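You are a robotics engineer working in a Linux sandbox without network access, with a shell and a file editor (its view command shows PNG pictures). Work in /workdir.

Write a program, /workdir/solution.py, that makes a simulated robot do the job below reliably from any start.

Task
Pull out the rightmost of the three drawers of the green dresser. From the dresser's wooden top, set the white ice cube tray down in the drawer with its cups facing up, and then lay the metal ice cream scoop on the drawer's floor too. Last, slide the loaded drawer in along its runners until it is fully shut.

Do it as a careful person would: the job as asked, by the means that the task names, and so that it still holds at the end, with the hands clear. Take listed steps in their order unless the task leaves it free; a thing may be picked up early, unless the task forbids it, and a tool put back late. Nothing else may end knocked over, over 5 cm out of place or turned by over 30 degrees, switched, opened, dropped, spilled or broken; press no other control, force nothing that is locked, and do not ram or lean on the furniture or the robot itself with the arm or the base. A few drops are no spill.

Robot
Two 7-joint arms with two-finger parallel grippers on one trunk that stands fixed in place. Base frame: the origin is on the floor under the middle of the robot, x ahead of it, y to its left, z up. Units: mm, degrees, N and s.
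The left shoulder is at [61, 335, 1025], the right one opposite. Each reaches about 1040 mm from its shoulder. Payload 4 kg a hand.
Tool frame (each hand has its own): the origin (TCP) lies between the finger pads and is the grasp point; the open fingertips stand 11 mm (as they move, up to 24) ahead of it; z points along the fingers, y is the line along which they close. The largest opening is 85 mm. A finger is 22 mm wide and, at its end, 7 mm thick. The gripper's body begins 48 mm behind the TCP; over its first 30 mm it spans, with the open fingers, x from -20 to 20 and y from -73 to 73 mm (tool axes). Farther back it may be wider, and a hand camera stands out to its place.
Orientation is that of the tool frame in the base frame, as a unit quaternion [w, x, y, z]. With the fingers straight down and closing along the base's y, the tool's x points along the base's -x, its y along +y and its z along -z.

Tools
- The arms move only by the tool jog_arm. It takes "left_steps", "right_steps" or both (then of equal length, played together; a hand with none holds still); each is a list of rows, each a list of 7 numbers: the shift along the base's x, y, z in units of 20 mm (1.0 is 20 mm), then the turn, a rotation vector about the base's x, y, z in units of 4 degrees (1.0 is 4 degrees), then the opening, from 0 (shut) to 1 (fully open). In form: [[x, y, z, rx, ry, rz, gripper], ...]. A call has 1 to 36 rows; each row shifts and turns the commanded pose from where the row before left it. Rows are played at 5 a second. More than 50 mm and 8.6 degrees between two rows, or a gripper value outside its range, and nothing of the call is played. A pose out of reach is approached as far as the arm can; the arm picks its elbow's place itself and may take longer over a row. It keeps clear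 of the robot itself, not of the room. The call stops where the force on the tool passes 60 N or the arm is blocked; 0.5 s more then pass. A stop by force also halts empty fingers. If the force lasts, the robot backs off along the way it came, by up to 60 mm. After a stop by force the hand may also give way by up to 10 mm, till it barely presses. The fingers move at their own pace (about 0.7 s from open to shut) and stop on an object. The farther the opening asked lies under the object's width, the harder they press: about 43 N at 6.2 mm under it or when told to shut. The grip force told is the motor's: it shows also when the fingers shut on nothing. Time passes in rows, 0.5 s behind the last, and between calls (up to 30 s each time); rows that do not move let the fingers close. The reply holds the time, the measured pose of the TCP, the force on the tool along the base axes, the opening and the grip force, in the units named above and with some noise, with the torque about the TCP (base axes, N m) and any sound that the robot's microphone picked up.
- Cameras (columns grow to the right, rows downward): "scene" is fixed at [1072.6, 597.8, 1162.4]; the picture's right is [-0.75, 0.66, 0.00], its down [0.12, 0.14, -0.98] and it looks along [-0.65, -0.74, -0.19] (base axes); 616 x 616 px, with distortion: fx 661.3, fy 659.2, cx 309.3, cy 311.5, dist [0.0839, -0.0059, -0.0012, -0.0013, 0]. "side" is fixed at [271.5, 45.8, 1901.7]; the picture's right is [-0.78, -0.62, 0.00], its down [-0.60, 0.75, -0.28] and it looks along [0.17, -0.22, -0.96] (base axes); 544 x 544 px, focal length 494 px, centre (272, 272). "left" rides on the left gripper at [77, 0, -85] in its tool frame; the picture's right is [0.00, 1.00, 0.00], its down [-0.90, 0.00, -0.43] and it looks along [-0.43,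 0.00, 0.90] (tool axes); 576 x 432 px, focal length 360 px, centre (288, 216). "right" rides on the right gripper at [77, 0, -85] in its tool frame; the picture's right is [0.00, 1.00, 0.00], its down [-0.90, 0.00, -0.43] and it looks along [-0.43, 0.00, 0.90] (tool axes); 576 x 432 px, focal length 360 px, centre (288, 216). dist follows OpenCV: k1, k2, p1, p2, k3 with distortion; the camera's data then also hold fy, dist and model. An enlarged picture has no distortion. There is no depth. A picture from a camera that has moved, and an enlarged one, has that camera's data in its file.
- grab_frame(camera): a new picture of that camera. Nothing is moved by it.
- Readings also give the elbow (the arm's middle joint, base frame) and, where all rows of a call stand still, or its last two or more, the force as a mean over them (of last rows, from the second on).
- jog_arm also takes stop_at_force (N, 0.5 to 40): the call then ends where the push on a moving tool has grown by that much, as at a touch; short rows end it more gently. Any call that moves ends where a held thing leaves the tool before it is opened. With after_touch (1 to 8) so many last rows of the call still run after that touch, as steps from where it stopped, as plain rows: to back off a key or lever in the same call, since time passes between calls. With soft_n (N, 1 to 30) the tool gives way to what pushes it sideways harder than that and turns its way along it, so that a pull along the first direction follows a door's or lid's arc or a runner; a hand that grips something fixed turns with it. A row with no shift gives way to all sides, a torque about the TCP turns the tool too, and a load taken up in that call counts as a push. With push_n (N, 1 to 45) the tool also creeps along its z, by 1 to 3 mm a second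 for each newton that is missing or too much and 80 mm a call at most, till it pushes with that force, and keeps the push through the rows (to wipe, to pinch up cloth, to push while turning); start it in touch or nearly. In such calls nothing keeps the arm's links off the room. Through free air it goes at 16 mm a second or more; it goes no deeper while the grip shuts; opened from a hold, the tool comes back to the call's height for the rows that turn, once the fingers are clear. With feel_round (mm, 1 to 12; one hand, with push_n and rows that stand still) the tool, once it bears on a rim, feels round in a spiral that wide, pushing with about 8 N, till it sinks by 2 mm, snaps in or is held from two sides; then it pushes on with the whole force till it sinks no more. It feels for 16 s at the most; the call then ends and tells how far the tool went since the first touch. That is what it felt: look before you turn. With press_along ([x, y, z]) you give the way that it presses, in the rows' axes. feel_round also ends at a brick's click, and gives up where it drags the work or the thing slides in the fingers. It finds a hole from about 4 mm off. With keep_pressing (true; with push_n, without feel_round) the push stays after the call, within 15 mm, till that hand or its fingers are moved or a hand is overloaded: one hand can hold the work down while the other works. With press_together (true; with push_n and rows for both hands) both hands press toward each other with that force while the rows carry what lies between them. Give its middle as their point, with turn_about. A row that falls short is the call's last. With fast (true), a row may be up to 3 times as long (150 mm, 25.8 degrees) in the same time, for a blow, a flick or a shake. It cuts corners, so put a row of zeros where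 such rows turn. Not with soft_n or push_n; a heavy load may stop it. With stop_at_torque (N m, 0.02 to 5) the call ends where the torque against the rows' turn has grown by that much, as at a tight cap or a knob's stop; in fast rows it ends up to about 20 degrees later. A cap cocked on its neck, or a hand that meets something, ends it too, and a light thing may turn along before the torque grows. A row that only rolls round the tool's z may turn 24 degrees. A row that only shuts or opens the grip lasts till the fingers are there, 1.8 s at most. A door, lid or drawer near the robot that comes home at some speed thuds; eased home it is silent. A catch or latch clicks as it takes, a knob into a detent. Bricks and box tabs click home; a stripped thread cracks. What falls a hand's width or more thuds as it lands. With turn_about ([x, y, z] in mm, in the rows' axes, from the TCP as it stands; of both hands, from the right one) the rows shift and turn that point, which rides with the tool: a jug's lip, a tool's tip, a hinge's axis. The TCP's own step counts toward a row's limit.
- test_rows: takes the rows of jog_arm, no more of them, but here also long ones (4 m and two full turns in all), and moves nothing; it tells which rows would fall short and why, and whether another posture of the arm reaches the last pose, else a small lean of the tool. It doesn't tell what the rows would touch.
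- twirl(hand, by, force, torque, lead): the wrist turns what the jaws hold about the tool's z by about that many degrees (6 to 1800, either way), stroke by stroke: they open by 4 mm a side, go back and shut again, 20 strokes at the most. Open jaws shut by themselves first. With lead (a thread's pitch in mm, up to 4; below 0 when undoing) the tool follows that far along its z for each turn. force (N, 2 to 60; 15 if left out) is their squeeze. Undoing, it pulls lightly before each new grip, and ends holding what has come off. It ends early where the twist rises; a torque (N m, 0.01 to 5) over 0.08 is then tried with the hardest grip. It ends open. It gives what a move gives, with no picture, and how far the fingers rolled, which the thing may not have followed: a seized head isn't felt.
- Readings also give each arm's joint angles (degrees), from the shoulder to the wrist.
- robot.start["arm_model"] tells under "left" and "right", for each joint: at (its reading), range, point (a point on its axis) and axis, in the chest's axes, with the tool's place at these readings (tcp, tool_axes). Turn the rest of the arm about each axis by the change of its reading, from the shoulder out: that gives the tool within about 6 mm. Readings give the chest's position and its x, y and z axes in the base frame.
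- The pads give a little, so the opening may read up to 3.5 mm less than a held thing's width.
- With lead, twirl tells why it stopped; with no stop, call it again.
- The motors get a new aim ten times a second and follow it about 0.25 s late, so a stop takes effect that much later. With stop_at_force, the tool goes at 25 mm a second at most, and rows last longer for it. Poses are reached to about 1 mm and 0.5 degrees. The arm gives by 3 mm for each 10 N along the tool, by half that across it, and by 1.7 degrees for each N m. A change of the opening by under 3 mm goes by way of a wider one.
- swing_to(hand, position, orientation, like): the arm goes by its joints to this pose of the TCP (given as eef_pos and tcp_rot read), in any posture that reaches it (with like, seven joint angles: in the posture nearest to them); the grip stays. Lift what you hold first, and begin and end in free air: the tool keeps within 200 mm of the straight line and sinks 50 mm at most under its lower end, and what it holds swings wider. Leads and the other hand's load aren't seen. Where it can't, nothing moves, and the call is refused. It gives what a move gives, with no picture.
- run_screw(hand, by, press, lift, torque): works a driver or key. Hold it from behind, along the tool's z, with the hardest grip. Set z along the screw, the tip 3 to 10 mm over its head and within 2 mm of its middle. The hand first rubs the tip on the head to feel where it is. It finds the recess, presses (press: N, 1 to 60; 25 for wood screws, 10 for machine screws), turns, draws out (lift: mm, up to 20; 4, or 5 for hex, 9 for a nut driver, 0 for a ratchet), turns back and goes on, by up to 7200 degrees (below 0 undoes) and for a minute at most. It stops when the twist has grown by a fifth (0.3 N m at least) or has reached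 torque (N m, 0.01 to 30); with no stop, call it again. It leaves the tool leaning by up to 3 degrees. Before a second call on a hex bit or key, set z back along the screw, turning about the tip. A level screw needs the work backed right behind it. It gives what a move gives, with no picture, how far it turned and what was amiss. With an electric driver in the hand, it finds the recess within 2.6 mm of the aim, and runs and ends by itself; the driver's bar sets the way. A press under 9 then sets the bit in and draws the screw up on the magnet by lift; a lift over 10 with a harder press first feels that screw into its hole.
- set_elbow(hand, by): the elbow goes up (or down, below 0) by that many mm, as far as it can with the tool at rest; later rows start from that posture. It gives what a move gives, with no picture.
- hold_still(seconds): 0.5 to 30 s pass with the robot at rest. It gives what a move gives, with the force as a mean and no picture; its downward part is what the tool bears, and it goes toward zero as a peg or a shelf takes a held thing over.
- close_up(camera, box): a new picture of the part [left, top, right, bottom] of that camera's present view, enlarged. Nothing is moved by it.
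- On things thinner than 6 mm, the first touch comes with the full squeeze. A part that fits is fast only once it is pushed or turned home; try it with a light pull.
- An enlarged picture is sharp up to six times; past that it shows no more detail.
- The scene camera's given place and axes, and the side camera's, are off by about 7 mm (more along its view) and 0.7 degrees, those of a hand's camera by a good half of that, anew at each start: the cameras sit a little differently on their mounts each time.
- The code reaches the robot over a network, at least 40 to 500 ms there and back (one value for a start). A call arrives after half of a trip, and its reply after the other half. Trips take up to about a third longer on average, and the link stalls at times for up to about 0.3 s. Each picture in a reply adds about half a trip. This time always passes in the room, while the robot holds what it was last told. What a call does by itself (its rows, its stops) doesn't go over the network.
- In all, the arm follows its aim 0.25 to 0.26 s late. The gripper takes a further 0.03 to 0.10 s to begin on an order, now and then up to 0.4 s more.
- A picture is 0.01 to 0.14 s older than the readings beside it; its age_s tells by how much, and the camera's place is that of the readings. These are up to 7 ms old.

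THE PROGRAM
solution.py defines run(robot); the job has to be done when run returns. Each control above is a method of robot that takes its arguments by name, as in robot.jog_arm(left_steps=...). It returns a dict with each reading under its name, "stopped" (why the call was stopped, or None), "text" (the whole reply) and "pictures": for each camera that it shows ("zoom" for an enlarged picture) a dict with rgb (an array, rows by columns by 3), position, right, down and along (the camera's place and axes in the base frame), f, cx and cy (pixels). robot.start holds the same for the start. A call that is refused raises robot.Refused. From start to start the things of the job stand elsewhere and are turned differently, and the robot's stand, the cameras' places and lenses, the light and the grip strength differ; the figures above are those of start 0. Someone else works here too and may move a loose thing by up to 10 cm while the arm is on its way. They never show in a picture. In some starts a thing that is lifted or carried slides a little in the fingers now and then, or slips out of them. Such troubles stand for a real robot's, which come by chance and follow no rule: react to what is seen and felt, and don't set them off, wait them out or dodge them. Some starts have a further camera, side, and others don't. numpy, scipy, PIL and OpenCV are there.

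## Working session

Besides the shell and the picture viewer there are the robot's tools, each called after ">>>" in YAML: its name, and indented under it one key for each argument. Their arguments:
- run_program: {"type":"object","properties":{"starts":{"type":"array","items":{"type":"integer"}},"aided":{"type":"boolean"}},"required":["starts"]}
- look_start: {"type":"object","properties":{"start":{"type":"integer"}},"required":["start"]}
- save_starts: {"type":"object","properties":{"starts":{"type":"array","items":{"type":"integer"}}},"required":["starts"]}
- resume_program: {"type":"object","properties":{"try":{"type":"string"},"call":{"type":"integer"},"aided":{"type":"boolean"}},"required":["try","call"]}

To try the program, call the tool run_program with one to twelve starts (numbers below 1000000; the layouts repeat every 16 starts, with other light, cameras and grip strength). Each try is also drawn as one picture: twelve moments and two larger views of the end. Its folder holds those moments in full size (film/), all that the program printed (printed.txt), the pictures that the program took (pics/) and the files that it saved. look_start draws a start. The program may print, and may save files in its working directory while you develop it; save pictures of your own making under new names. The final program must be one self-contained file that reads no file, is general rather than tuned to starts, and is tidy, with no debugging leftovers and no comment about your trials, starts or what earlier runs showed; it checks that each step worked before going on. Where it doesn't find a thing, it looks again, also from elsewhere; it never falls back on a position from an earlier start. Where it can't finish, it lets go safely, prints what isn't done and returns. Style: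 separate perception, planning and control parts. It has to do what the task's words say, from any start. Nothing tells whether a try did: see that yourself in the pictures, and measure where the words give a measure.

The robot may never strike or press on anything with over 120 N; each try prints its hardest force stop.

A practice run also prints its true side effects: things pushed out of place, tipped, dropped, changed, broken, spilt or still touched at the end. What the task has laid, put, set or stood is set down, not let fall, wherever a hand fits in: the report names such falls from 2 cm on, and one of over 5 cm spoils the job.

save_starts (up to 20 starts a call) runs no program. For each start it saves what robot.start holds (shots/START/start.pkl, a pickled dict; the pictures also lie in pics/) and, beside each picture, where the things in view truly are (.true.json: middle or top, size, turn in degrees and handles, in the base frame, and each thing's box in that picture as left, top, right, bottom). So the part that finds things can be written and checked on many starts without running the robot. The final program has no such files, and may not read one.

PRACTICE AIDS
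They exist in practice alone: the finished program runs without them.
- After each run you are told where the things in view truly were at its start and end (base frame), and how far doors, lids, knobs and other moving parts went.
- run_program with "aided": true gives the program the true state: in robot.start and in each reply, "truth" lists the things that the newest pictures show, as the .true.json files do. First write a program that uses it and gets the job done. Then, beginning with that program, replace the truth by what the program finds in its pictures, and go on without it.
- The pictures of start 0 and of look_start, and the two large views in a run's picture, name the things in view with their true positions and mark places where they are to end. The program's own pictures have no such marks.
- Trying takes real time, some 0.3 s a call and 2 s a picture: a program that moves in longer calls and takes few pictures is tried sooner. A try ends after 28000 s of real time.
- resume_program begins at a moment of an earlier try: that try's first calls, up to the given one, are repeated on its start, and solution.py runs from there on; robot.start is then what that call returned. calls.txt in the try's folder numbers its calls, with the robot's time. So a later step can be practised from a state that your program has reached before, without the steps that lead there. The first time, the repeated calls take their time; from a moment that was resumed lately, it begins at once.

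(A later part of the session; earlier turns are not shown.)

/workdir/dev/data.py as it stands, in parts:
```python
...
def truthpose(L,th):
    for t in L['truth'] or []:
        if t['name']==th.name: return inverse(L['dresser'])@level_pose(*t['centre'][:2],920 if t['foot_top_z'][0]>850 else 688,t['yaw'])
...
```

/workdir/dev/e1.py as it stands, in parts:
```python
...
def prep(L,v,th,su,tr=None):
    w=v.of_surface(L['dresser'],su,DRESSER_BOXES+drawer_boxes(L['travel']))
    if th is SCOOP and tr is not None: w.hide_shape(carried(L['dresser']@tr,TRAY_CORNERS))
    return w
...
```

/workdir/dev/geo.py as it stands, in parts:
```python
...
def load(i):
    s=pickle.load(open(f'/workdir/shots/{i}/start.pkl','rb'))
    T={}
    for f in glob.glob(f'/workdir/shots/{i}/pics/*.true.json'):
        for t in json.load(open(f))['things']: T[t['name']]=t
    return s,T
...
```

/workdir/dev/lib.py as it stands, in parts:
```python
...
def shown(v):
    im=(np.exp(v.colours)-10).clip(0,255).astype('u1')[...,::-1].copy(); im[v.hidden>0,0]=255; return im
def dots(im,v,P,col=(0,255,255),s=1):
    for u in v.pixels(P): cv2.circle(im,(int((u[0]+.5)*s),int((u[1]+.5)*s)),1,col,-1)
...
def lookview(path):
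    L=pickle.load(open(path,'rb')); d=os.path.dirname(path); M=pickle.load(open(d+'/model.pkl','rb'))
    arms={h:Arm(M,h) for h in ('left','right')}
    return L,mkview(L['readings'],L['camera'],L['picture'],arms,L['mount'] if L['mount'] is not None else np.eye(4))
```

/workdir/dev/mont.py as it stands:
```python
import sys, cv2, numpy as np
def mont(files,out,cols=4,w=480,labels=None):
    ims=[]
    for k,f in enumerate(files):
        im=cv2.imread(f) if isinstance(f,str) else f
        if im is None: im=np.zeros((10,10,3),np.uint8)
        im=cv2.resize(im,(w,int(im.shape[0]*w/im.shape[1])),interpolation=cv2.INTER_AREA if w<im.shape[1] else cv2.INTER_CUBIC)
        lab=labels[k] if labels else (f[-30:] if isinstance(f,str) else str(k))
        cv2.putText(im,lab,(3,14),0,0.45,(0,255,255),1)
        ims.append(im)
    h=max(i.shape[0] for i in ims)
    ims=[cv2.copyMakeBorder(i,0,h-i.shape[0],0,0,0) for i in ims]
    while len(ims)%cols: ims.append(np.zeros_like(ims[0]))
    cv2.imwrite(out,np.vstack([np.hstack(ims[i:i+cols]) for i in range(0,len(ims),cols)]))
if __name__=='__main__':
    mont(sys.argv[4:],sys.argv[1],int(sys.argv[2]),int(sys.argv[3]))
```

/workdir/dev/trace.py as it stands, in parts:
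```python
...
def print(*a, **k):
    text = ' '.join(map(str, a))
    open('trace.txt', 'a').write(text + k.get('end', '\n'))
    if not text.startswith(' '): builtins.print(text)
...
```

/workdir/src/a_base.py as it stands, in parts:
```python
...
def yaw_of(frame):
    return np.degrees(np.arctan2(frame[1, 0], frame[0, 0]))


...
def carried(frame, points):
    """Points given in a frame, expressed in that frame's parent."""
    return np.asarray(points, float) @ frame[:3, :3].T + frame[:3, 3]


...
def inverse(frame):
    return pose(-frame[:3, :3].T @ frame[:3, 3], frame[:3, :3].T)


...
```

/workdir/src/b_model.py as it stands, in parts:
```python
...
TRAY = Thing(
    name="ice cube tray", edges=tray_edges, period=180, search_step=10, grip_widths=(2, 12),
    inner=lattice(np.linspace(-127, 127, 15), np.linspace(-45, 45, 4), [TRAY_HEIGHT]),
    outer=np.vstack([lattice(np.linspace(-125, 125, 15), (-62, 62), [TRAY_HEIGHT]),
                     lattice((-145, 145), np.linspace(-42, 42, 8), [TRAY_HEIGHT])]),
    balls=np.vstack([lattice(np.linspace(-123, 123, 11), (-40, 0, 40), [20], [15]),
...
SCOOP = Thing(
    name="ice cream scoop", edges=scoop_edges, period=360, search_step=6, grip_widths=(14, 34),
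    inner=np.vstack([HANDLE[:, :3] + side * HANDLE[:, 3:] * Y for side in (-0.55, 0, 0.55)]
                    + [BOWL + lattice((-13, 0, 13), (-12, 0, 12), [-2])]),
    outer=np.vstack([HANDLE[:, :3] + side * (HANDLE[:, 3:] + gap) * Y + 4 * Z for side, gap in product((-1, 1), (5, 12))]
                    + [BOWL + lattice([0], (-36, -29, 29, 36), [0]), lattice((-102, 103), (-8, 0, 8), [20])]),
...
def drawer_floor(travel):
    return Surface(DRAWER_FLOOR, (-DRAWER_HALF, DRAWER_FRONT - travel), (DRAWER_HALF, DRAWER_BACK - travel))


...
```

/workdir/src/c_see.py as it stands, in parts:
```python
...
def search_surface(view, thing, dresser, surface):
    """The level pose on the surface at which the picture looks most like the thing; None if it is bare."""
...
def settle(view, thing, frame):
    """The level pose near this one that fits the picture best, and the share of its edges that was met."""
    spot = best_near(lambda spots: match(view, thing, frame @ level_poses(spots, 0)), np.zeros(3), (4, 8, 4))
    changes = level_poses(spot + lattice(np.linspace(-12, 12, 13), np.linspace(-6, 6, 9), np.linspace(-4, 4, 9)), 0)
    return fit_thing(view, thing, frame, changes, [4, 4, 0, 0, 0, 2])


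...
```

```bash
cd /workdir; cat src/f_control.py src/g_job.py; cat dev/trace.py dev/build.sh dev/e1.py dev/sub.py
```

```text
# ================================================================================================
# Control
# ================================================================================================

class Hand:
    """One arm with its gripper and its camera."""

    def __init__(self, robot, readings, name):
        self.robot, self.readings, self.name = robot, readings, name
        self.arm = Arm(robot.start, name)
        self.aim, self.opening = self.tool, FULL_OPENING        # what it was last told
        self.trail = []                                         # where it has been since its last swing
        self.rest = None
        picture = robot.start["pictures"][name]
        self.mount = calibrate_camera(picture, self.tool, self.width)
        self.lens = inverse(self.tool) @ View(picture).camera

    @property
    def tool(self):
        w, x, y, z = self.readings[self.name + "_tcp_rot"]
        return pose(self.readings[self.name + "_eef_pos"], Rotation.from_quat([x, y, z, w]).as_matrix())

    @property
    def angles(self):
        return np.array(self.readings[self.name + "_joint angles"])

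    @property
    def width(self):
        return self.readings[self.name + "_gripper_width"]

    def balls(self, angles=None):
        centres, radii = self.arm.balls((self.angles if angles is None else angles)[None])
        return centres[0], radii

    def call(self, control, **arguments):
        """Use one of the robot's controls; tells whether it ran to its end."""
        try:
            self.readings.update(control(**arguments))
        except self.robot.Refused as refusal:
            raise Trouble(f"the {self.name} arm refused a move: {refusal}") from refusal
        return not self.readings["stopped"]

    def jog(self, rows, **how):
        rows = [[*map(float, row), self.opening / FULL_OPENING] for row in rows]
        return all(self.call(self.robot.jog_arm, **{self.name + "_steps": rows[first:first + 36]}, **how)
                   for first in range(0, len(rows), 36))

    def move(self, goal, touch=7.0, step=12.0, **how):
        """Go straight to the pose, but stop at a touch of so many N; tells whether it got there."""
        shift, spin = difference(self.aim, goal)
        count = int(max(apart(self.aim, goal) / [step, 4])) + 1
        self.trail.append(self.aim)
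        ran = self.jog([np.r_[shift / 20, spin / 4] / count] * count, stop_at_force=touch, **how)
        arrived = ran and (apart(self.tool, goal) < [3, 1.5]).all()
        self.aim = goal if arrived and "soft_n" not in how else self.tool
        return arrived

    def go(self, goal, **how):
        if not self.move(goal, **how) and (apart(self.tool, goal) > [4, 2]).any():
            raise Trouble(f"the {self.name} hand was held up")

    def grip(self, opening):
        self.opening = opening
        self.jog([np.zeros(6)])

    def swing(self, route):
        """Go through these postures, in stretches short enough to stay close to the way that was checked."""
        self.trail = []
        for posture in route:
            count = int(np.abs(posture - self.angles).max() / 60) + 1
            for stop in np.linspace(self.angles, posture, count + 1)[1:]:
                goal = self.arm.forward(stop[None])[0][0]
                x, y, z, w = Rotation.from_matrix(goal[:3, :3]).as_quat().tolist()
                ran = self.call(self.robot.swing_to, hand=self.name, position=goal[:3, 3].tolist(),
                                orientation=[w, x, y, z], like=stop.tolist())
                self.aim = goal if ran else self.tool
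                if not ran or np.abs(self.angles - stop).max() > 15:
                    raise Trouble(f"the {self.name} arm did not swing as planned")

    def picture(self):
        return self.robot.grab_frame(camera=self.name)["pictures"][self.name]

    def holds(self, thing):
        return thing.grip_widths[0] < self.width < thing.grip_widths[1]

    def lower(self, depth, touch=4.0):
        """Go down until something is felt; tells whether it was."""
        return not self.move(shifted(self.aim, -depth * Z), touch, step=4)

    def withdraw(self):
        """Take the empty hand up from where it let go, out of the drawer the way it came, and clear of the top."""
        trail, self.trail = self.trail, []
        self.move(shifted(self.aim, 36 * Z))
        for place in reversed(trail):
            if self.aim[2, 3] < TOP_Z + 40 and place[2, 3] > self.aim[2, 3] - 3:
                self.move(place)
        rise = TOP_Z + 130 - self.aim[2, 3]
        if rise > 0:
            self.move(backed(self.aim, min(rise, 80)))
        self.grip(FULL_OPENING)


# ================================================================================================
# The job
# ================================================================================================

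# Eyes and targets from which the camera searches the top (dresser's frame).
TOP_LOOKOUTS = [((-70, -60, 1400), (-70, 130, TOP_Z)), ((80, -20, 1270), (80, 190, TOP_Z)),
                ((-240, -40, 1270), (-260, 150, TOP_Z)), ((-60, 60, 1220), (-80, 280, TOP_Z))]


def drawer_lookouts(travel):
    return [((x, DRAWER_FRONT + 40 - travel, z), (x / 2, DRAWER_FRONT + 90 - travel, DRAWER_FLOOR))
            for x, z in ((0, 1130), (-130, 1060), (130, 1060))]


class Job:
    """The steps of the task, and what is known about the room so far."""

    def __init__(self, robot):
        self.robot, self.readings = robot, dict(robot.start)
        self.hands = {name: Hand(robot, self.readings, name) for name in ("left", "right")}
        self.dresser, self.travel = None, 0.0
        self.places = {}        # the things' poses in the dresser's frame, by name
        self.active = None      # the hand that is away from its rest

    # ---- getting about

    def other(self, hand):
        return self.hands["right" if hand.name == "left" else "left"]

    def arms(self, path_travel=None):
        """What the planner needs of each arm, given that the other one is at rest."""
        travels = (self.travel if path_travel is None else path_travel, self.travel)
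        return {name: (hand.angles, *[Room(hand.arm, self.dresser, travel, self.other(hand).balls(self.other(hand).rest))
                                      for travel in travels]) for name, hand in self.hands.items()}

    def park(self, hand):
        room = Room(hand.arm, self.dresser, self.travel, self.other(hand).balls())
        plan = choose_plan(rest_options(hand.name), {hand.name: (hand.angles, room, room)})
        if plan is None:
            raise Trouble(f"no way back to rest for the {hand.name} arm")
        hand.swing(plan.route)
        hand.rest, self.active = hand.angles, None

    def begin(self, plan, purpose):
        """Swing the plan's hand to where its path begins."""
        if plan is None:
            raise Trouble(f"no safe way to {purpose}")
        hand = self.hands[plan.hand]
        if self.active not in (None, hand):
            self.park(self.active)
        self.active = hand
        hand.swing(plan.route)
        return hand

    # ---- looking

    def view(self, camera, picture):
        """A picture, with the robot's own parts blanked out."""
        own = self.hands.get(camera)
        view = View(picture, own.mount) if own and own.mount is not None else View(picture)
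        for hand in self.hands.values():
            part = slice(LINKS.stop - 1) if hand is own else slice(None)
            view.hide_balls(*[values[part] for values in hand.balls()])
        if own:
            view.hide_fingers(own.tool, own.width)
        return view

    def look_from(self, eye, target):
        options = look_options(self.dresser, self.hands["right"].lens, eye, target)
        hand = self.begin(choose_plan(options, self.arms()), "look round")
        return self.view(hand.name, hand.picture())

    def spot(self, view, thing, surface, expected=None):
        """Look for a thing in one view, and note where it is."""
        view = view.of_surface(self.dresser, surface, DRESSER_BOXES + drawer_boxes(self.travel))
        if thing is SCOOP and TRAY.name in self.places:
            view.hide_shape(carried(self.dresser @ self.places[TRAY.name], TRAY_CORNERS))
        place = find_thing(view, thing, self.dresser, surface, expected)
        if place is not None:
            self.places[thing.name] = place
        return place

    def find(self, thing):
        """Search the top and then the drawer, first from where the hand is."""
        surfaces = (TOP, drawer_floor(self.travel))
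        lookouts = [TOP_LOOKOUTS[0], drawer_lookouts(self.travel)[0], *TOP_LOOKOUTS[1:], *drawer_lookouts(self.travel)[1:]]
        for lookout in ([None] if thing.name in self.places and self.active else []) + lookouts:
            view = self.look_from(*lookout) if lookout else self.view(self.active.name, self.active.picture())
            for surface in surfaces:
                if self.spot(view, thing, surface) is not None:
                    if thing is TRAY:
                        self.spot(view, SCOOP, TOP)
                    return self.places[thing.name]
        raise Trouble(f"the {thing.name} is nowhere to be seen")

    def confirm(self, hand, thing, expected):
        """The thing's pose as the hand sees it now, if that is about as expected."""
        surface = TOP if expected[2, 3] > DRAWER_RIM else drawer_floor(self.travel)
        place = self.spot(self.view(hand.name, hand.picture()), thing, surface, expected)
        if place is None or (apart(place, expected) > [25, 10]).any():
            raise Trouble(f"the {thing.name} is not where it was")
        return place

    def see_knob(self, hand):
        """The knob's pose as the hand sees it now, which also tells how far the drawer is out."""
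        knob = locate_knob(self.view(hand.name, hand.picture()), knob_pose(self.dresser, self.travel))
        if knob is None:
            raise Trouble("the drawer's knob is not in sight")
        self.travel = -carried(inverse(self.dresser), knob[:3, 3])[1]
        return knob

    # ---- the steps

    def get_ready(self):
        """Find the dresser, take both arms to their rests and make sure of the cameras."""
        sharp = None
        if self.dresser is None:
            views = {camera: self.view(camera, self.robot.start["pictures"][camera]) for camera in ("left", "right", "scene")}
            rough = locate_dresser(views.values())
            sharp = refine_dresser([views[name] for name, hand in self.hands.items() if hand.mount is not None], rough)
            self.dresser = rough if sharp is None else sharp
        for hand in self.hands.values():
            if hand.rest is None:
                self.park(hand)
        for hand in self.hands.values():
            if hand.mount is None:
                hand.grip(FULL_OPENING)
                hand.mount = calibrate_camera(hand.picture(), hand.tool, hand.width)
            if hand.mount is None:
                raise Trouble(f"the {hand.name} camera does not make out its fingers")
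        for x, y in ((100, -160), (40, -60), (180, -100)):
            if sharp is None:
                sharp = refine_dresser([self.look_from((x, y, 1350), (x, 0, TOP_Z))], self.dresser)
        if sharp is None:
            raise Trouble("the edges of the dresser's top are not made out")
        self.dresser = sharp

    def slide_drawer(self, ends, touch):
        """Take the knob and slide the drawer to one of these travels; tells whether it met a stop on the way."""
        plan = choose_plan(knob_options(self.dresser, self.travel, ends), self.arms(0))
        hand = self.begin(plan, "reach the knob")
        grip, end = plan.option.detail
        taken = self.see_knob(hand) @ grip
        try:
            hand.go(backed(taken, 40))
            hand.go(taken)
            hand.grip(0)
            if not 35 < hand.width < 52:
                raise Trouble("the fingers missed the knob")
            inwards = self.dresser[:3, 1]
            for stop, step in ((max(end, 16), 8), (end, 1)):
                before = hand.tool
                hand.move(shifted(hand.aim, (self.travel - stop) * inwards), touch, step, soft_n=8)
                self.travel -= (hand.tool - before)[:3, 3] @ inwards
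                if self.readings["stopped"]:
                    break
            resisted = abs(self.travel - end) > 7
        finally:
            hand.grip(FULL_OPENING)
            hand.move(backed(hand.aim, KNOB_STANDOFF))
        self.see_knob(hand)
        return resisted

    def open_drawer(self):
        wanted = greatest_travel(self.dresser)
        self.slide_drawer([wanted, wanted - 8], touch=25)
        if self.travel < wanted - 14:
            raise Trouble("the drawer did not come out far enough")

    def shut_drawer(self):
        if not self.slide_drawer([-16], touch=18) or self.travel > 5:
            raise Trouble("the drawer is not fully shut")

    def pick_up(self, hand, thing, plan):
        """Home in on the thing with two looks, and grip it."""
        grasp = plan.option.detail.grasp
        place = plan.option.detail.start
        hand.go(plan.option.path[1])
        for _ in range(2):
            place = self.confirm(hand, thing, place)
            hand.opening = grasp.opening
            hand.go(self.dresser @ place @ shifted(grasp.tool, -34 * grasp.approach))
        hand.go(self.dresser @ place @ grasp.tool, touch=4, step=4)
        hand.grip(0)
        if not hand.holds(thing):
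            raise Trouble(f"the fingers missed the {thing.name}")
        return place

    def carry(self, hand, thing, grasp, frames):
        """Take the held thing through these poses, and down on to the last one."""
        for frame in frames[:-1]:
            arrived = hand.move(self.dresser @ frame @ grasp.tool)
            self.places[thing.name] = frame
            if not hand.holds(thing):
                raise Trouble(f"the {thing.name} slipped out of the fingers")
            if not arrived:
                raise Trouble(f"the {thing.name} was held up on its way")
        height = (frames[-1] @ grasp.tool)[2, 3]
        for touch in (4, 12):
            hand.lower(hand.aim[2, 3] - height + 8, touch)
            if not hand.holds(thing):
                raise Trouble(f"the {thing.name} slipped out of the fingers")
            if hand.tool[2, 3] < height + 5:
                return
        raise Trouble(f"the {thing.name} did not get down to the wood")

    def shift(self, thing):
        """Move the thing once, into the drawer if it can be done; tells whether it was set down there."""
        start = self.find(thing)
        obstacles = [(carried(self.places[other.name], other.balls[:, :3]), other.balls[:, 3])
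                     for other in (TRAY, SCOOP) if other is not thing and other.name in self.places]
        plan = Carrier(thing, start, self.travel, obstacles).plan(self.dresser, self.arms())
        hand = self.begin(plan, f"move the {thing.name}")
        grasp, _, frames, stowed = plan.option.detail
        try:
            place = self.pick_up(hand, thing, plan)
            taken = len(hand.trail)
            try:
                self.carry(hand, thing, grasp, [shifted(place, LIFT * Z), *frames[1:]])
            except Trouble:
                if hand.holds(thing):
                    for tool in hand.trail[:taken:-1]:
                        hand.move(tool, touch=12)
                    hand.lower(hand.aim[2, 3] - DRAWER_FLOOR)
                raise
        finally:
            if hand.opening < FULL_OPENING:
                hand.grip(grasp.opening)
                hand.withdraw()
        self.places[thing.name] = frames[-1]
        return stowed

    def put_away(self, thing):
        if not self.shift(thing) and not self.shift(thing):
            raise Trouble(f"the {thing.name} cannot be carried into the drawer from where it lies")
        expected, floor = self.places[thing.name], drawer_floor(self.travel)
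        for lookout in [None, *drawer_lookouts(self.travel)]:
            view = self.look_from(*lookout) if lookout else self.view(self.active.name, self.active.picture())
            if self.spot(view, thing, floor, expected) is not None:
                return
        raise Trouble(f"the {thing.name} is not seen lying in the drawer")

    def clear_hands(self):
        if self.active:
            self.park(self.active)


def attempt(step, tries):
    """Do a step, afresh each time it meets with trouble; tells whether it was done."""
    for _ in range(tries):
        try:
            step()
            return True
        except Trouble as trouble:
            print("Trouble:", trouble)
    return False


def run(robot):
    job = Job(robot)
    steps = [("find the dresser", job.get_ready, 2),
             ("pull out the drawer", job.open_drawer, 3),
             ("set the ice cube tray down in the drawer", lambda: job.put_away(TRAY), 8),
             ("lay the ice cream scoop in the drawer", lambda: job.put_away(SCOOP), 8),
             ("shut the drawer", job.shut_drawer, 3)]
    while steps and attempt(*steps[0][1:]):
        steps.pop(0)
    attempt(job.clear_hands, 2)
    print("Not done: " + "; ".join(name for name, _, _ in steps) if steps else "The job is done.")


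# ---- development tracing (not part of the final program)
import pickle, time, traceback
np.set_printoptions(precision=1, suppress=True, linewidth=200)
_J = {}
import builtins
def print(*a, **k):
    text = ' '.join(map(str, a))
    open('trace.txt', 'a').write(text + k.get('end', '\n'))
    if not text.startswith(' '): builtins.print(text)
def _D(T):
    j = _J.get('job'); T = inverse(j.dresser) @ T if j and j.dresser is not None else T
    return T[:3, 3]
def _sp(f): return None if f is None else np.r_[f[:3, 3], yaw_of(f)]
def _truth(rep):
    for t in rep.get('truth') or []:
        if t['name'].startswith('ice') and _J.get('job') and _J['job'].dresser is not None:
            print('         truth', t['name'][-5:], _sp(inverse(_J['job'].dresser) @ level_pose(*t['centre'][:2], t['foot_top_z'][0], t['yaw'])), 'tilt', t['tilt'])
        if 'now' in t: pass
class _Proxy:
    def __init__(s, r): s.r = r; s.n = 0; s.start = r.start; s.Refused = r.Refused; s.last = None
    def __getattr__(s, name):
        def f(**k):
            s.n += 1
            try: rep = getattr(s.r, name)(**k); s.last = rep
            except s.Refused:
                print('      [%d] REFUSED' % s.n, name, np.array(k.get('like', [])), 'from', np.array(_J['job'].readings[k.get('hand', 'left') + '_joint angles'])); raise
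            if name == 'swing_to':
                dq = np.array(rep[k['hand'] + '_joint angles']) - k['like']
                extra = [l[:200] for l in rep['text'].split('\n') if l.strip() and not l.startswith(('left_', 'right_', 'time_s', 'chest', 'left joints', 'right joints'))]
                if np.abs(dq).max() > 6 or extra: print('      [%d] swing like' % s.n, np.array(k['like']), 'dq', dq, extra)
            if name == 'grab_frame':
                j = _J['job']; h = j.hands.get(k['camera'])
                print('  [%d] picture' % s.n, k['camera'], (inverse(h.tool) @ View(rep['pictures'][h.name]).camera)[:3, 3] if h else ''); _truth(rep)
                pickle.dump(dict(readings={a: b for a, b in j.readings.items() if a not in ('pictures', 'text')}, camera=k['camera'], picture=rep['pictures'][k['camera']],
                                 mount=h.mount if h else None, dresser=j.dresser, travel=j.travel, places=dict(j.places), truth=rep.get('truth')), open('look%03d.pkl' % s.n, 'wb'))
            return rep
        return f
def _wrap(cls, name, show):
    old = getattr(cls, name) if isinstance(cls, type) else cls[name]
    def new(*a, **k):
        t0 = time.process_time(); r = old(*a, **k); text = show(r, *a, **k)
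        if text: print(text + (' (cpu %.0f)' % (time.process_time() - t0) if time.process_time() - t0 > 2 else ''))
        return r
    if isinstance(cls, type): setattr(cls, name, new)
    else: cls[name] = new
def _state(h):
    r = h.readings; extra = [l[:130] for l in r['text'].split('\n') if l.strip() and not l.startswith(('left_', 'right_', 'time_s', 'chest', 'left joints', 'right joints'))]
    return '  [%d] t%.0f %s %s F%s w%.1f %s' % (h.robot.n, r['time_s'], h.name[0], _D(h.tool), np.array(r[h.name + '_wrist_force']), h.width, ' | '.join(extra))
_wrap(Hand, 'move', lambda r, h, goal, *a, **k: _state(h) + ' move %s off%s' % ('ok' if r else 'SHORT', apart(h.tool, goal)))
_wrap(Hand, 'grip', lambda r, h, o: _state(h) + ' grip %d' % o)
_wrap(Hand, 'swing', lambda r, h, route: _state(h) + ' swing x%d dq %.1f' % (len(route), np.abs(h.angles - route[-1]).max()))
_wrap(Job, 'spot', lambda r, j, v, th, su, e=None: '      spot %s z%d -> %s%s' % (th.name[-5:], su.z, _sp(r), '' if e is None else ' exp %s' % _sp(e)))
_wrap(Job, 'see_knob', lambda r, j, h: '      knob %s' % _D(r))
_wrap(Job, 'get_ready', lambda r, j: '      dresser %s' % _sp(j.dresser))
def _desc(p, *a):
    if p is None: return '      PLAN none'
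    t = p.option.detail; g = t.grasp; f = t.frames
    return '      PLAN %s cost %.0f %s g%.0f tcp%s lean%s closing %s entry%s goal%s' % (p.hand, p.cost, 'DRAWER' if t.stowed else 'stage', g.cost, g.tool[:2, 3].round(), np.degrees(np.arcsin(g.tool[:2, 2])).round(), 'xy'[np.abs(g.tool[:2, 1]).argmax()], _sp(f[3]), _sp(f[-1]))
_wrap(Carrier, 'plan', _desc)
_wrap(globals(), 'settle', lambda r, v, th, f: '         settle %s %s close %.2f share %.2f' % (th.name[-5:], _sp(inverse(_J['job'].dresser) @ r[0]), r[1], likeness(v, th, r[0][None])[2][0]))
_wrap(globals(), 'fit_tray', lambda r, *a: '         met %.2f' % r[1] if r[1] < .85 else '')
_init = Job.__init__
def _init2(s, robot): _J['job'] = s; s.dresser = None; _init(s, robot)
Job.__init__ = _init2
_run = run
def run(robot):
    pickle.dump({k: robot.start[k] for k in ('arm_model', 'chest position', 'chest axes')}, open('model.pkl', 'wb'))
    try: _run(_Proxy(robot))
    except Exception: print('CRASH', traceback.format_exc())
#!/bin/bash
cd /workdir
cat src/[a-g]_*.py > solution.py
[ "$1" = trace ] && cat dev/trace.py >> solution.py
python3 -c "import ast;ast.parse(open('solution.py').read())" && wc -l solution.py
from data import *
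import multiprocessing as mp
def prep(L,v,th,su,tr=None):
    w=v.of_surface(L['dresser'],su,DRESSER_BOXES+drawer_boxes(L['travel']))
    if th is SCOOP and tr is not None: w.hide_shape(carried(L['dresser']@tr,TRAY_CORNERS))
    return w
def one(f):
    L,v=lookview(f); D=L['dresser']; rows=[]
    if L['readings'][L['camera']+'_eef_pos'][2]<900: return rows
    T={th.name:truthpose(L,th) for th in (TRAY,SCOOP)}
    for th in (TRAY,SCOOP):
        for su in (TOP,drawer_floor(L['travel'])):
            w=prep(L,v,th,su,T[TRAY.name]); t=T[th.name]
            if t is not None and abs(t[2,3]-su.z)>20: t=None
            def rec(kind,g):
                g,met=settle(w,th,g); ev,cl,sh=likeness(w,th,g[None]); riv=likeness(w,th,g@level_poses(np.array([(30,0,0),(-30,0,0),(0,0,th.period/2)]),0))[1].max()
                e=None
                if t is not None: d=inverse(t)@inverse(D)@g; e=np.r_[d[:2,3],wrapped(yaw_of(d),th.period)]
                rows.append(dict(f=f[14:-4],th=th.name[-5:],z=su.z,kind=kind,met=met,cl=cl[0],sh=sh[0],ev=ev[0],riv=riv,err=e,tsh=0 if t is None else likeness(w,th,(D@t)[None])[2][0]))
            t0=time.time(); g=search_surface(w,th,D,su)
            if g is not None: rec('free',g); rows[-1]['t']=time.time()-t0
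            if t is not None: rec('exp',D@t@level_pose(4,-3,0,2))
    return rows
if __name__=='__main__':
    with mp.Pool(2) as p: R=sum(p.map(one,list(allooks(*sys.argv[1:])),4),[])
    pickle.dump(R,open('/tmp/e1.pkl','wb')); print(len(R))
def sub(p,a,b):
    p='/workdir/'+p; s=open(p).read(); assert s.count(a)==1,(p,a,s.count(a)); open(p,'w').write(s.replace(a,b))
```

```bash
cd /workdir/dev; cat > e2.py <<'E'
import pickle, numpy as np
np.set_printoptions(precision=2,suppress=True,linewidth=200)
R=pickle.load(open('/tmp/e1.pkl','rb'))
for th in (' tray','scoop'):
  for z in (920,688):
    for kind in ('free','exp'):
        rows=[r for r in R if r['th']==th and r['z']==z and r['kind']==kind]
        good=[r for r in rows if r['err'] is not None and np.hypot(*r['err'][:2])<6 and abs(r['err'][2])<4]
        bad=[r for r in rows if not any(r is g for g in good)]
        print('==',th,z,kind,'good',len(good),'bad',len(bad))
        for nm,g in (('full',[r for r in good if r['sh']>.8]),('part',[r for r in good if .5<r['sh']<=.8]),('little',[r for r in good if r['sh']<=.5])):
            if g: print('  good',nm,len(g),'met',np.percentile([r['met'] for r in g],[0,5,25,50]),'cl',np.percentile([r['cl'] for r in g],[0,5,25,50]),'cl-riv',np.percentile([r['cl']-r['riv'] for r in g],[0,5,25]),'err',np.percentile([np.hypot(*r['err'][:2]) for r in g],[50,95]))
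        for r in sorted(bad,key=lambda r:-(r['met']+r['cl']))[:6]: print('    bad',r['f'],'met %.2f cl %.2f riv %.2f sh %.2f ev %.1f tsh %.2f'%(r['met'],r['cl'],r['riv'],r['sh'],r['ev'],r['tsh']),r['err'])
E
python3 e2.py
```

```text
==  tray 920 free good 119 bad 174
  good full 73 met [0.8  0.84 0.9  0.97] cl [0.94 0.95 0.96 0.96] cl-riv [-0.    0.12  0.19] err [1.53 3.75]
  good part 33 met [0.81 0.84 0.91 0.96] cl [0.9  0.94 0.96 0.97] cl-riv [-0.   -0.    0.19] err [1.4 2.7]
  good little 13 met [0.81 0.82 0.88 0.94] cl [0.89 0.89 0.9  0.97] cl-riv [-0.01 -0.01 -0.01] err [1.87 2.26]
    bad 013_start7/look027 met 0.99 cl 0.95 riv 0.96 sh 0.45 ev 5.0 tsh 0.42 [-34.73  -2.62   0.54]
    bad 013_start13/look024 met 0.95 cl 0.96 riv 0.96 sh 0.55 ev 5.7 tsh 0.55 [35.23 -0.81 -0.09]
    bad 011_start0/look053 met 0.93 cl 0.97 riv 0.90 sh 0.57 ev 6.0 tsh 0.58 [-34.72  -0.59   0.05]
    bad 011_start0/look069 met 0.93 cl 0.97 riv 0.88 sh 0.57 ev 6.7 tsh 0.57 [-35.1   -0.71   0.05]
    bad 011_start0/look037 met 0.91 cl 0.97 riv 0.89 sh 0.57 ev 5.9 tsh 0.60 [-34.63  -0.67   0.02]
    bad 013_start15/look026 met 0.91 cl 0.95 riv 0.95 sh 0.72 ev 5.3 tsh 0.72 [33.54  2.5  -0.08]
==  tray 920 exp good 145 bad 3
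  good full 73 met [0.82 0.85 0.93 0.97] cl [0.94 0.95 0.96 0.96] cl-riv [-0.    0.12  0.19] err [1.53 3.75]
  good part 43 met [0.81 0.83 0.91 0.96] cl [0.9  0.92 0.96 0.97] cl-riv [-0.01 -0.    0.02] err [1.4  2.89]
  good little 29 met [0.81 0.82 0.88 0.91] cl [0.89 0.89 0.9  0.97] cl-riv [-0.01 -0.01 -0.  ] err [1.87 2.19]
    bad 012_start4/look034 met 0.80 cl 0.58 riv 0.37 sh 0.50 ev 4.0 tsh 0.48 [ -0.75 -10.01  -0.04]
    bad 012_start4/look048 met 0.00 cl 0.00 riv 0.00 sh 0.00 ev 0.0 tsh 0.00 [-11.5  -17.55  -6.  ]
    bad 012_start4/look050 met 0.00 cl 0.00 riv 0.00 sh 0.00 ev 0.0 tsh 0.00 [-11.5  -17.55  -6.  ]
==  tray 688 free good 121 bad 84
  good full 69 met [0.84 0.87 0.91 0.97] cl [0.89 0.91 0.92 0.94] cl-riv [0.   0.04 0.16] err [2.2  3.87]
  good part 15 met [0.82 0.83 0.96 1.  ] cl [0.88 0.89 0.92 0.93] cl-riv [0.11 0.11 0.12] err [2.01 3.28]
  good little 37 met [0.94 1.   1.   1.  ] cl [0.92 0.92 0.92 0.92] cl-riv [0.01 0.11 0.17] err [2.5  2.88]
    bad 013_start8/look093 met 1.00 cl 0.96 riv 0.98 sh 0.35 ev 5.0 tsh 0.35 [71.54 -0.44 -0.06]
    bad 012_start4/look139 met 1.00 cl 0.91 riv 0.92 sh 0.45 ev 3.8 tsh 0.42 [-6.49  2.34 -0.01]
    bad 012_start6/look134 met 0.86 cl 0.97 riv 0.97 sh 0.43 ev 6.0 tsh 0.47 [31.33  1.87 -0.12]
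    bad 013_start13/look095 met 0.86 cl 0.94 riv 0.94 sh 0.42 ev 5.0 tsh 0.43 [-105.29   -2.33    0.16]
    bad 013_start8/look086 met 0.79 cl 0.94 riv 0.92 sh 0.32 ev 1.3 tsh 0.62 [140.     0.88   0.09]
    bad 012_start4/look142 met 1.00 cl 0.65 riv 0.68 sh 0.23 ev 1.6 tsh 0.38 [134.26   2.17  -0.2 ]
==  tray 688 exp good 150 bad 56
  good full 69 met [0.83 0.87 0.91 0.97] cl [0.89 0.91 0.92 0.94] cl-riv [0.   0.04 0.16] err [2.2  3.88]
  good part 16 met [0.82 0.83 0.97 1.  ] cl [0.88 0.88 0.91 0.93] cl-riv [0.11 0.11 0.12] err [1.86 3.25]
  good little 65 met [0.15 0.55 1.   1.  ] cl [0.   0.88 0.92 0.92] cl-riv [-0.16 -0.    0.14] err [2.47 3.07]
    bad 013_start10/look134 met 0.65 cl 0.85 riv 0.81 sh 0.15 ev 2.1 tsh 0.13 [16.52  2.81 -0.12]
    bad 013_start10/look191 met 0.65 cl 0.84 riv 0.81 sh 0.13 ev 1.9 tsh 0.13 [16.91  2.6  -0.03]
    bad 013_start10/look229 met 0.55 cl 0.84 riv 0.81 sh 0.13 ev 1.8 tsh 0.13 [10.49  2.86 -0.04]
    bad 013_start10/look262 met 0.55 cl 0.84 riv 0.81 sh 0.13 ev 1.9 tsh 0.12 [18.43  2.54  0.01]
    bad 013_start11/look096 met 0.25 cl 0.19 riv 0.31 sh 0.17 ev 0.1 tsh 0.00 [ 4.9  19.82 -0.64]
    bad 012_start4/look125 met 0.35 cl 0.00 riv 0.22 sh 0.17 ev 0.0 tsh 0.18 [  0.61 -11.13   0.92]
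== scoop 920 free good 171 bad 110
  good full 131 met [0.58 0.65 0.77 0.88] cl [0.8  0.86 0.88 0.9 ] cl-riv [-0.    0.02  0.09] err [2.37 4.02]
  good part 30 met [0.62 0.75 0.86 0.91] cl [0.79 0.88 0.92 0.94] cl-riv [0.05 0.06 0.09] err [2.68 3.84]
  good little 10 met [0.4  0.51 0.71 0.88] cl [0.88 0.89 0.94 0.95] cl-riv [0.   0.06 0.13] err [2.21 4.87]
    bad 013_start15/look024 met 0.90 cl 0.94 riv 0.93 sh 0.36 ev 3.6 tsh 0.39 [-88.01   5.35 174.92]
    bad 012_start5/look017 met 0.75 cl 0.94 riv 0.83 sh 1.00 ev 10.7 tsh 1.00 [-6.92  3.28  0.75]
    bad 012_start5/look046 met 0.73 cl 0.94 riv 0.82 sh 1.00 ev 10.7 tsh 1.00 [-6.76  3.25  0.59]
    bad 011_start0/look042 met 0.64 cl 0.92 riv 0.79 sh 0.42 ev 4.9 tsh 0.33 [-7.05  2.92  3.87]
    bad 013_start14/look028 met 0.85 cl 0.67 riv 0.58 sh 0.11 ev 0.8 tsh 0.00 [ -0.12   3.5  177.25]
    bad 013_start14/look068 met 0.57 cl 0.88 riv 0.90 sh 0.42 ev 3.8 tsh 0.28 [  32.41    2.55 -171.52]
== scoop 920 exp good 195 bad 144
  good full 131 met [0.5  0.64 0.77 0.87] cl [0.79 0.86 0.88 0.9 ] cl-riv [-0.    0.02  0.09] err [2.39 3.98]
  good part 31 met [0.67 0.78 0.87 0.91] cl [0.8  0.84 0.91 0.94] cl-riv [0.04 0.06 0.09] err [2.54 3.85]
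  good little 33 met [0.53 0.62 0.72 0.83] cl [0.77 0.89 0.95 0.96] cl-riv [-0.01  0.03  0.13] err [1.17 3.96]
    bad 012_start5/look017 met 0.75 cl 0.94 riv 0.83 sh 1.00 ev 10.7 tsh 1.00 [-6.88  3.29  0.77]
    bad 012_start5/look046 met 0.73 cl 0.94 riv 0.82 sh 1.00 ev 10.7 tsh 1.00 [-6.74  3.27  0.62]
    bad 011_start0/look058 met 0.62 cl 0.95 riv 0.74 sh 0.33 ev 4.3 tsh 0.33 [-0.9  -6.97 -5.77]
    bad 011_start0/look032 met 0.75 cl 0.82 riv 0.95 sh 0.08 ev 0.7 tsh 0.03 [-7.32 -0.14 -0.18]
    bad 013_start14/look028 met 0.65 cl 0.89 riv 0.81 sh 0.14 ev 1.2 tsh 0.00 [-0.69  6.17  0.96]
    bad 013_start14/look068 met 0.52 cl 0.93 riv 0.93 sh 0.36 ev 2.6 tsh 0.28 [11.49 -3.66  6.53]
== scoop 688 free good 14 bad 163
  good full 13 met [0.73 0.76 0.8  0.93] cl [0.62 0.63 0.64 0.65] cl-riv [0.01 0.03 0.08] err [1.9 2.8]
  good part 1 met [0.92 0.92 0.92 0.92] cl [0.59 0.59 0.59 0.59] cl-riv [0.11 0.11 0.11] err [1.39 1.39]
    bad 013_start10/look094 met 1.00 cl 0.89 riv 0.88 sh 0.28 ev 1.8 tsh 0.00 None
    bad 013_start10/look132 met 1.00 cl 0.87 riv 0.85 sh 0.28 ev 1.8 tsh 0.00 None
    bad 013_start10/look276 met 1.00 cl 0.85 riv 0.80 sh 0.19 ev 1.3 tsh 0.00 None
    bad 013_start10/look260 met 1.00 cl 0.84 riv 0.81 sh 0.19 ev 1.3 tsh 0.00 None
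    bad 013_start10/look257 met 1.00 cl 0.84 riv 0.84 sh 0.19 ev 1.3 tsh 0.00 None
    bad 013_start10/look091 met 1.00 cl 0.83 riv 0.85 sh 0.17 ev 1.1 tsh 0.00 None
== scoop 688 exp good 15 bad 0
  good full 13 met [0.71 0.75 0.8  0.92] cl [0.62 0.63 0.64 0.65] cl-riv [0.01 0.03 0.07] err [1.47 2.67]
  good part 2 met [0.91 0.91 0.92 0.94] cl [0.5  0.5  0.52 0.54] cl-riv [-0.09 -0.08 -0.04] err [1.46 2.38]
```

```bash
cd /workdir/dev; cat > e3.py <<'E'
import pickle, numpy as np
np.set_printoptions(precision=1,suppress=True,linewidth=200)
R=pickle.load(open('/tmp/e1.pkl','rb'))
for th in (' tray','scoop'):
  for z in (920,688):
        rows=[r for r in R if r['th']==th and r['z']==z and r['kind']=='free']
        bad=[r for r in rows if r['err'] is None or np.hypot(*r['err'][:2])>9 or abs(r['err'][2])>6]
        print('==',th,z)
        for lo,hi in ((.8,2),(.6,.8)):
          for r in sorted([r for r in bad if lo<r['sh']<=hi],key=lambda r:-(r['met']+r['cl']))[:5]: print('    bad',r['f'],'met %.2f cl %.2f riv %.2f sh %.2f ev %.1f tsh %.2f'%(r['met'],r['cl'],r['riv'],r['sh'],r['ev'],r['tsh']),r['err'])
print(np.percentile([r['t'] for r in R if 't' in r],[50,90,100]))
for r in R:
    if r['th']=='scoop' and r['kind']=='free' and r['sh']>.8 and r['err'] is not None and np.hypot(*r['err'][:2])<9 and r['met']<.7: print(r['f'],'met %.2f cl %.2f'%(r['met'],r['cl']),end='; ')
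E
python3 e3.py; git -C /workdir status 2>/dev/null | head -1; grep -n "def find_thing" -A32 /workdir/runs/013*start4*/solution.py 2>/dev/null | head -50; ls /workdir/runs | tail -5; ls /workdir/runs/013_start4 | head -30
```

```text
==  tray 920
    bad 012_start4/look106 met 0.41 cl 0.33 riv 0.35 sh 1.00 ev 3.2 tsh 0.00 None
    bad 013_start4/look076 met 0.41 cl 0.32 riv 0.32 sh 1.00 ev 3.0 tsh 0.00 None
    bad 011_start0/look110 met 0.38 cl 0.32 riv 0.30 sh 1.00 ev 3.0 tsh 0.00 None
    bad 013_start14/look094 met 0.40 cl 0.27 riv 0.25 sh 1.00 ev 2.3 tsh 0.00 None
    bad 013_start10/look047 met 0.37 cl 0.29 riv 0.26 sh 1.00 ev 2.4 tsh 0.00 None
    bad 013_start15/look026 met 0.91 cl 0.95 riv 0.95 sh 0.72 ev 5.3 tsh 0.72 [33.5  2.5 -0.1]
    bad 013_start14/look030 met 0.90 cl 0.95 riv 0.95 sh 0.65 ev 5.7 tsh 0.68 [-37.7  -1.3  -0.3]
    bad 012_start4/look064 met 0.90 cl 0.88 riv 0.93 sh 0.75 ev 5.9 tsh 0.73 [34.6  1.7  0.1]
    bad 013_start9/look070 met 0.32 cl 0.34 riv 0.29 sh 0.70 ev 2.2 tsh 0.00 None
    bad 013_start11/look072 met 0.30 cl 0.31 riv 0.34 sh 0.63 ev 1.7 tsh 0.00 None
==  tray 688
    bad 012_start4/look018 met 0.34 cl 0.39 riv 0.38 sh 0.85 ev 1.6 tsh 0.00 None
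    bad 011_start0/look083 met 0.33 cl 0.37 riv 0.35 sh 0.95 ev 1.5 tsh 0.00 None
    bad 012_start1/look017 met 0.30 cl 0.37 riv 0.42 sh 0.87 ev 1.5 tsh 0.00 None
    bad 011_start0/look062 met 0.30 cl 0.36 riv 0.38 sh 0.98 ev 1.6 tsh 0.00 None
    bad 011_start0/look017 met 0.30 cl 0.35 riv 0.37 sh 0.98 ev 1.5 tsh 0.00 None
    bad 013_start11/look043 met 0.36 cl 0.71 riv 0.68 sh 0.72 ev 3.5 tsh 0.00 None
    bad 013_start9/look042 met 0.40 cl 0.58 riv 0.67 sh 0.75 ev 3.0 tsh 0.00 None
    bad 012_start1/look042 met 0.48 cl 0.47 riv 0.75 sh 0.65 ev 2.0 tsh 0.00 None
    bad 013_start8/look044 met 0.28 cl 0.62 riv 0.66 sh 0.73 ev 2.9 tsh 0.00 None
    bad 013_start10/look018 met 0.34 cl 0.45 riv 0.46 sh 0.75 ev 1.8 tsh 0.00 None
== scoop 920
    bad 013_start11/look096 met 0.50 cl 0.84 riv 0.70 sh 0.72 ev 5.9 tsh 0.61 [ 9.6 -3.2  0.2]
    bad 013_start12/look056 met 0.51 cl 0.65 riv 0.65 sh 0.64 ev 1.4 tsh 0.00 [-285.1   71.2  -53.8]
    bad 013_start12/look046 met 0.50 cl 0.64 riv 0.66 sh 0.64 ev 1.4 tsh 0.00 [-284.4   70.   -54.1]
    bad 013_start12/look091 met 0.36 cl 0.46 riv 0.49 sh 0.64 ev 1.0 tsh 0.00 [-309.8  119.9  108.1]
    bad 013_start14/look039 met 0.38 cl 0.42 riv 0.55 sh 0.67 ev 1.4 tsh 0.00 [ 196.7  203.2 -120.7]
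== scoop 688
    bad 013_start15/look045 met 0.63 cl 0.71 riv 0.71 sh 0.92 ev 2.7 tsh 0.00 None
    bad 013_start11/look088 met 0.55 cl 0.79 riv 0.75 sh 0.83 ev 2.9 tsh 0.00 None
    bad 013_start15/look051 met 0.57 cl 0.71 riv 0.71 sh 0.92 ev 2.6 tsh 0.00 None
    bad 013_start15/look046 met 0.58 cl 0.66 riv 0.70 sh 0.92 ev 2.5 tsh 0.00 None
    bad 013_start4/look047 met 0.52 cl 0.72 riv 0.74 sh 0.92 ev 2.7 tsh 0.00 None
    bad 013_start7/look025 met 0.86 cl 0.91 riv 0.90 sh 0.61 ev 3.4 tsh 0.00 None
    bad 012_start4/look082 met 0.69 cl 0.78 riv 0.79 sh 0.75 ev 2.6 tsh 0.00 None
    bad 012_start4/look078 met 0.69 cl 0.70 riv 0.71 sh 0.75 ev 2.5 tsh 0.00 None
    bad 012_start2/look072 met 0.50 cl 0.44 riv 0.37 sh 0.67 ev 1.3 tsh 0.00 None
    bad 012_start4/look102 met 0.44 cl 0.45 riv 0.44 sh 0.67 ev 1.2 tsh 0.00 None
[0.8 1.3 3.2]
011_start0/look017 met 0.70 cl 0.90; 011_start0/look046 met 0.68 cl 0.93; 012_start2/look093 met 0.69 cl 0.90; 012_start3/look049 met 0.67 cl 0.90; 012_start3/look051 met 0.65 cl 0.80; 012_start3/look065 met 0.63 cl 0.92; 013_start4/look083 met 0.64 cl 0.88; 013_start4/look085 met 0.67 cl 0.94; 013_start4/look098 met 0.65 cl 0.86; 013_start4/look109 met 0.58 cl 0.92; 013_start4/look114 met 0.61 cl 0.93; 013_start4/look124 met 0.67 cl 0.92; 013_start4/look127 met 0.62 cl 0.89; 013_start4/look129 met 0.60 cl 0.91; 013_start4/look143 met 0.70 cl 0.92; 013_start9/look077 met 0.66 cl 0.90; 517:def find_thing(view, thing, dresser, surface, expected=None):
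518-    """The thing's pose on the surface (dresser's frame), or None unless it is made out for sure.
519-
520-    Where it is expected, a part of it in view will do.
521-    """
522-    frame = search_surface(view, thing, dresser, surface)
523-    if frame is None:
524-        return None
525-    frame, closeness = settle(view, thing, frame)
526-    mistakes = np.array([(30, 0, 0), (-30, 0, 0), (0, 0, thing.period / 2)])
527-    share, rivals = likeness(view, thing, frame[None])[2][0], likeness(view, thing, frame @ level_poses(mistakes, 0))[1]
528-    sure = closeness > max(0.7, rivals.max() + 0.03) and share > 0.55
529-    if expected is not None:
530-        near, near_closeness = settle(view, thing, dresser @ expected)
531-        if near_closeness > max(0.62, sure * closeness - 0.04):
532-            return inverse(dresser) @ near
533-    return inverse(dresser) @ frame if sure else None
534-
535-# ================================================================================================
536-# Planning: the arms and the room
537-# ================================================================================================
538-
539-class Arm:
540-    """Kinematics and outline of one arm. All methods work on many postures at once."""
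541-
542-    def __init__(self, start, hand):
543-        model = start["arm_model"][hand]
544-        chest = pose(start["chest position"], np.transpose(start["chest axes"]))
545-        self.low, self.high = np.transpose(model["range"])
546-        self.reference = np.array(model["at"])
547-        self.points = carried(chest, model["point"])
548-        self.axes = np.array([unit(chest[:3, :3] @ axis) for axis in model["axis"]])
549-        self.tool = chest @ pose(model["tcp"], Rotation.from_matrix(np.transpose(model["tool_axes"])).as_matrix())
013_start8
013_start9
014_start7
015_start4
016_start4
calls.txt
film
film.png
look006.pkl
look014.pkl
look018.pkl
look027.pkl
look029.pkl
look043.pkl
look047.pkl
look049.pkl
look066.pkl
look067.pkl
look070.pkl
look076.pkl
look083.pkl
look085.pkl
look095.pkl
look098.pkl
look100.pkl
look109.pkl
look112.pkl
look114.pkl
look124.pkl
look127.pkl
look129.pkl
look143.pkl
look148.pkl
look150.pkl
look159.pkl
```

```bash
cd /workdir/dev; cat lib.py data.py lk.py; cat p1.py
```

```text
import sys,os,time,pickle,json,glob; sys.path.insert(0,'/workdir/dev')
from geo import load,frame,loadpic
from mont import mont
exec(''.join(open(f'/workdir/src/{n}.py').read() for n in ('a_base','b_model','c_see','d_kin','e_plan')))
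np.set_printoptions(precision=1,suppress=True,linewidth=200)
STARTS=sorted(map(int,os.listdir('/workdir/shots')))
def toolof(s,h):
    q=s[h+'_tcp_rot']; return pose(s[h+'_eef_pos'],Rotation.from_quat([*q[1:],q[0]]).as_matrix())
def mkview(s,c,pic,arms,mount=np.eye(4)):
    v=View(pic,mount)
    for h in ('left','right'):
        cs,r=arms[h].balls(np.array([s[h+'_joint angles']])); n=len(LINK_BALLS)-1 if h==c else None
        v.hide_balls(cs[0,:n],r[:n])
    if c in arms: v.hide_fingers(toolof(s,c),s[c+'_gripper_width'])
    return v
def shown(v):
    im=(np.exp(v.colours)-10).clip(0,255).astype('u1')[...,::-1].copy(); im[v.hidden>0,0]=255; return im
def dots(im,v,P,col=(0,255,255),s=1):
    for u in v.pixels(P): cv2.circle(im,(int((u[0]+.5)*s),int((u[1]+.5)*s)),1,col,-1)
def setup(i,cams=('left','right')):
    s,T=load(i); h,a,u=frame(T); D=level_pose(h[0],h[1],0,-135); arms={h:Arm(s,h) for h in ('left','right')}
    M=pickle.load(open('/workdir/dev/mounts.pkl','rb'))[i]
    V={c:mkview(s,c,s['pictures'][c],arms,M[c] if M.get(c) is not None else np.eye(4)) for c in cams}
    return s,T,D,arms,V
def lookview(path):
    L=pickle.load(open(path,'rb')); d=os.path.dirname(path); M=pickle.load(open(d+'/model.pkl','rb'))
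    arms={h:Arm(M,h) for h in ('left','right')}
    return L,mkview(L['readings'],L['camera'],L['picture'],arms,L['mount'] if L['mount'] is not None else np.eye(4))
from lib import *
def truthpose(L,th):
    for t in L['truth'] or []:
        if t['name']==th.name: return inverse(L['dresser'])@level_pose(*t['centre'][:2],920 if t['foot_top_z'][0]>850 else 688,t['yaw'])
def allooks(pat='0[1-9][0-9]_*'):
    for f in sorted(glob.glob(f'/workdir/runs/{pat}/look*.pkl')):
        yield f
from lib import *
# lk.py run n... : montage of looks with mask + truth + places
run=sys.argv[1]; out=[]
for n in sys.argv[2:]:
    L,v=lookview(glob.glob(f'/workdir/runs/{run}*/look{int(n):03d}.pkl')[0]); im=shown(v)
    for th in (TRAY,SCOOP):
        if th.name in L['places']:
            f=L['dresser']@L['places'][th.name]; dots(im,v,carried(f,th.inner),(0,255,0)); dots(im,v,carried(f,th.outer),(0,0,255))
    cv2.putText(im,n,(5,20),0,.7,(0,255,255),2); out.append(im)
while len(out)%2: out.append(out[0]*0)
cv2.imwrite('/tmp/k.png',np.vstack([np.hstack(out[i:i+2]) for i in range(0,len(out),2)]))
from lib import *
import multiprocessing as mp
def rests(s,D,arms):
    q={h:np.array(s[h+'_joint angles']) for h in arms}
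    for h in arms:
        o='left' if h=='right' else 'right'; c,r=arms[o].balls(q[o][None]); R=Room(arms[h],D,0,(c[0],r))
        p=choose_plan(rest_options(h),{h:(q[h],R,R)}); q[h]=p.route[-1]
    return q
def mk(arms,q,D,tp,tr):
    out={}
    for h in arms:
        o='left' if h=='right' else 'right'; c,r=arms[o].balls(q[o][None])
        out[h]=(q[h],Room(arms[h],D,tp,(c[0],r)),Room(arms[h],D,tr,(c[0],r)))
    return out
def desc(p):
    if p is None: return 'NONE'
    t=p.option.detail; g=t.grasp; f=t.frames
    return '%s cost %.0f(opt %.0f) %s g%.0f tcp%s point%s clos%s entry%s goal%s route%d'%(p.hand,p.cost,p.option.cost,'DRAWER' if t.stowed else 'stage',g.cost,g.tool[:2,3].round(),(np.degrees(np.arcsin(g.tool[:2,2]))).round(),np.abs(g.tool[:2,1]).argmax(),np.r_[f[3][:2,3],yaw_of(f[3])].round(),np.r_[f[-1][:2,3],yaw_of(f[-1])].round(),len(p.route))
def one(i):
    s,T,D,arms,V=setup(i,()); out=[]; t0=time.time()
    q=rests(s,D,arms); tr=greatest_travel(D)
    p=choose_plan(knob_options(D,0,[tr,tr-10]),mk(arms,q,D,0,0)); p2=choose_plan(knob_options(D,tr,[0]),mk(arms,q,D,0,tr))
    lens=inverse(toolof(s,'left'))@View(s['pictures']['left']).camera
    p3=choose_plan(look_options(D,lens,(-70,-60,1400),(-70,130,920)),mk(arms,q,D,tr,tr))
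    out.append('%d travel %d open %s %.0f %s %d| shut %s %.0f %s| look %s %.0f %.0f  t%.0f'%(i,tr,p.hand,p.cost,p.option.detail[0][:3,2],p.option.detail[1],p2.hand,p2.cost,p2.option.detail[0][:3,2],p3.hand,p3.cost,p3.option.cost,time.time()-t0))
    F={th.name:inverse(D)@level_pose(*T[th.name]['centre'][:2],920,T[th.name]['yaw']) for th in (TRAY,SCOOP)}
    for th,ot in ((TRAY,SCOOP),(SCOOP,TRAY)):
        for k in range(3):
            t0=time.time(); c=Carrier(th,F[th.name],tr,[(carried(F[ot.name],ot.balls[:,:3]),ot.balls[:,3])])
            p=c.plan(D,mk(arms,q,D,tr,tr)); out.append('   %s %s t%.0f'%(th.name[-5:],desc(p),time.time()-t0))
            if p is None: break
            F[th.name]=p.option.detail.frames[-1]
            if p.option.detail.stowed: break
    return '\n'.join(out)
if __name__=='__main__':
    with mp.Pool(2) as pool:
        for r in pool.imap(one,[int(a) for a in sys.argv[1:]]): print(r,flush=True)
```

```bash
cd /workdir/dev; cat > e4.py <<'E'
from data import *
from e1 import prep
out=[]
for f in ('013_start15/look045','013_start11/look088','013_start4/look047','013_start7/look025'):
    L,v=lookview('/workdir/runs/%s.pkl'%f); D=L['dresser']; su=drawer_floor(L['travel'])
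    w=prep(L,v,SCOOP,su,truthpose(L,TRAY)); g=search_surface(w,SCOOP,D,su); g,met=settle(w,SCOOP,g)
    im=shown(w); dots(im,w,carried(g,SCOOP.inner),(0,255,0)); out.append(im); d=inverse(D)@g; print(f,d[:3,3],yaw_of(d),L['travel'],met)
cv2.imwrite('/tmp/k.png',np.vstack([np.hstack(out[:2]),np.hstack(out[2:])]))
E
python3 e4.py
```

```text
013_start15/look045 [ 112.6 -130.7  688. ] 176.70697386911326 269.6170142216017 0.6304347826086957
013_start11/look088 [128.7 -21.3 688. ] -0.29658139180062687 269.59063287741634 0.5535714285714286
013_start4/look047 [ 59. -80. 688.] -0.16850234403561026 227.13339454710552 0.5172413793103449
013_start7/look025 [ 127.9 -123.4  688. ] -176.44419264516588 269.4941287323227 0.8571428571428571
```

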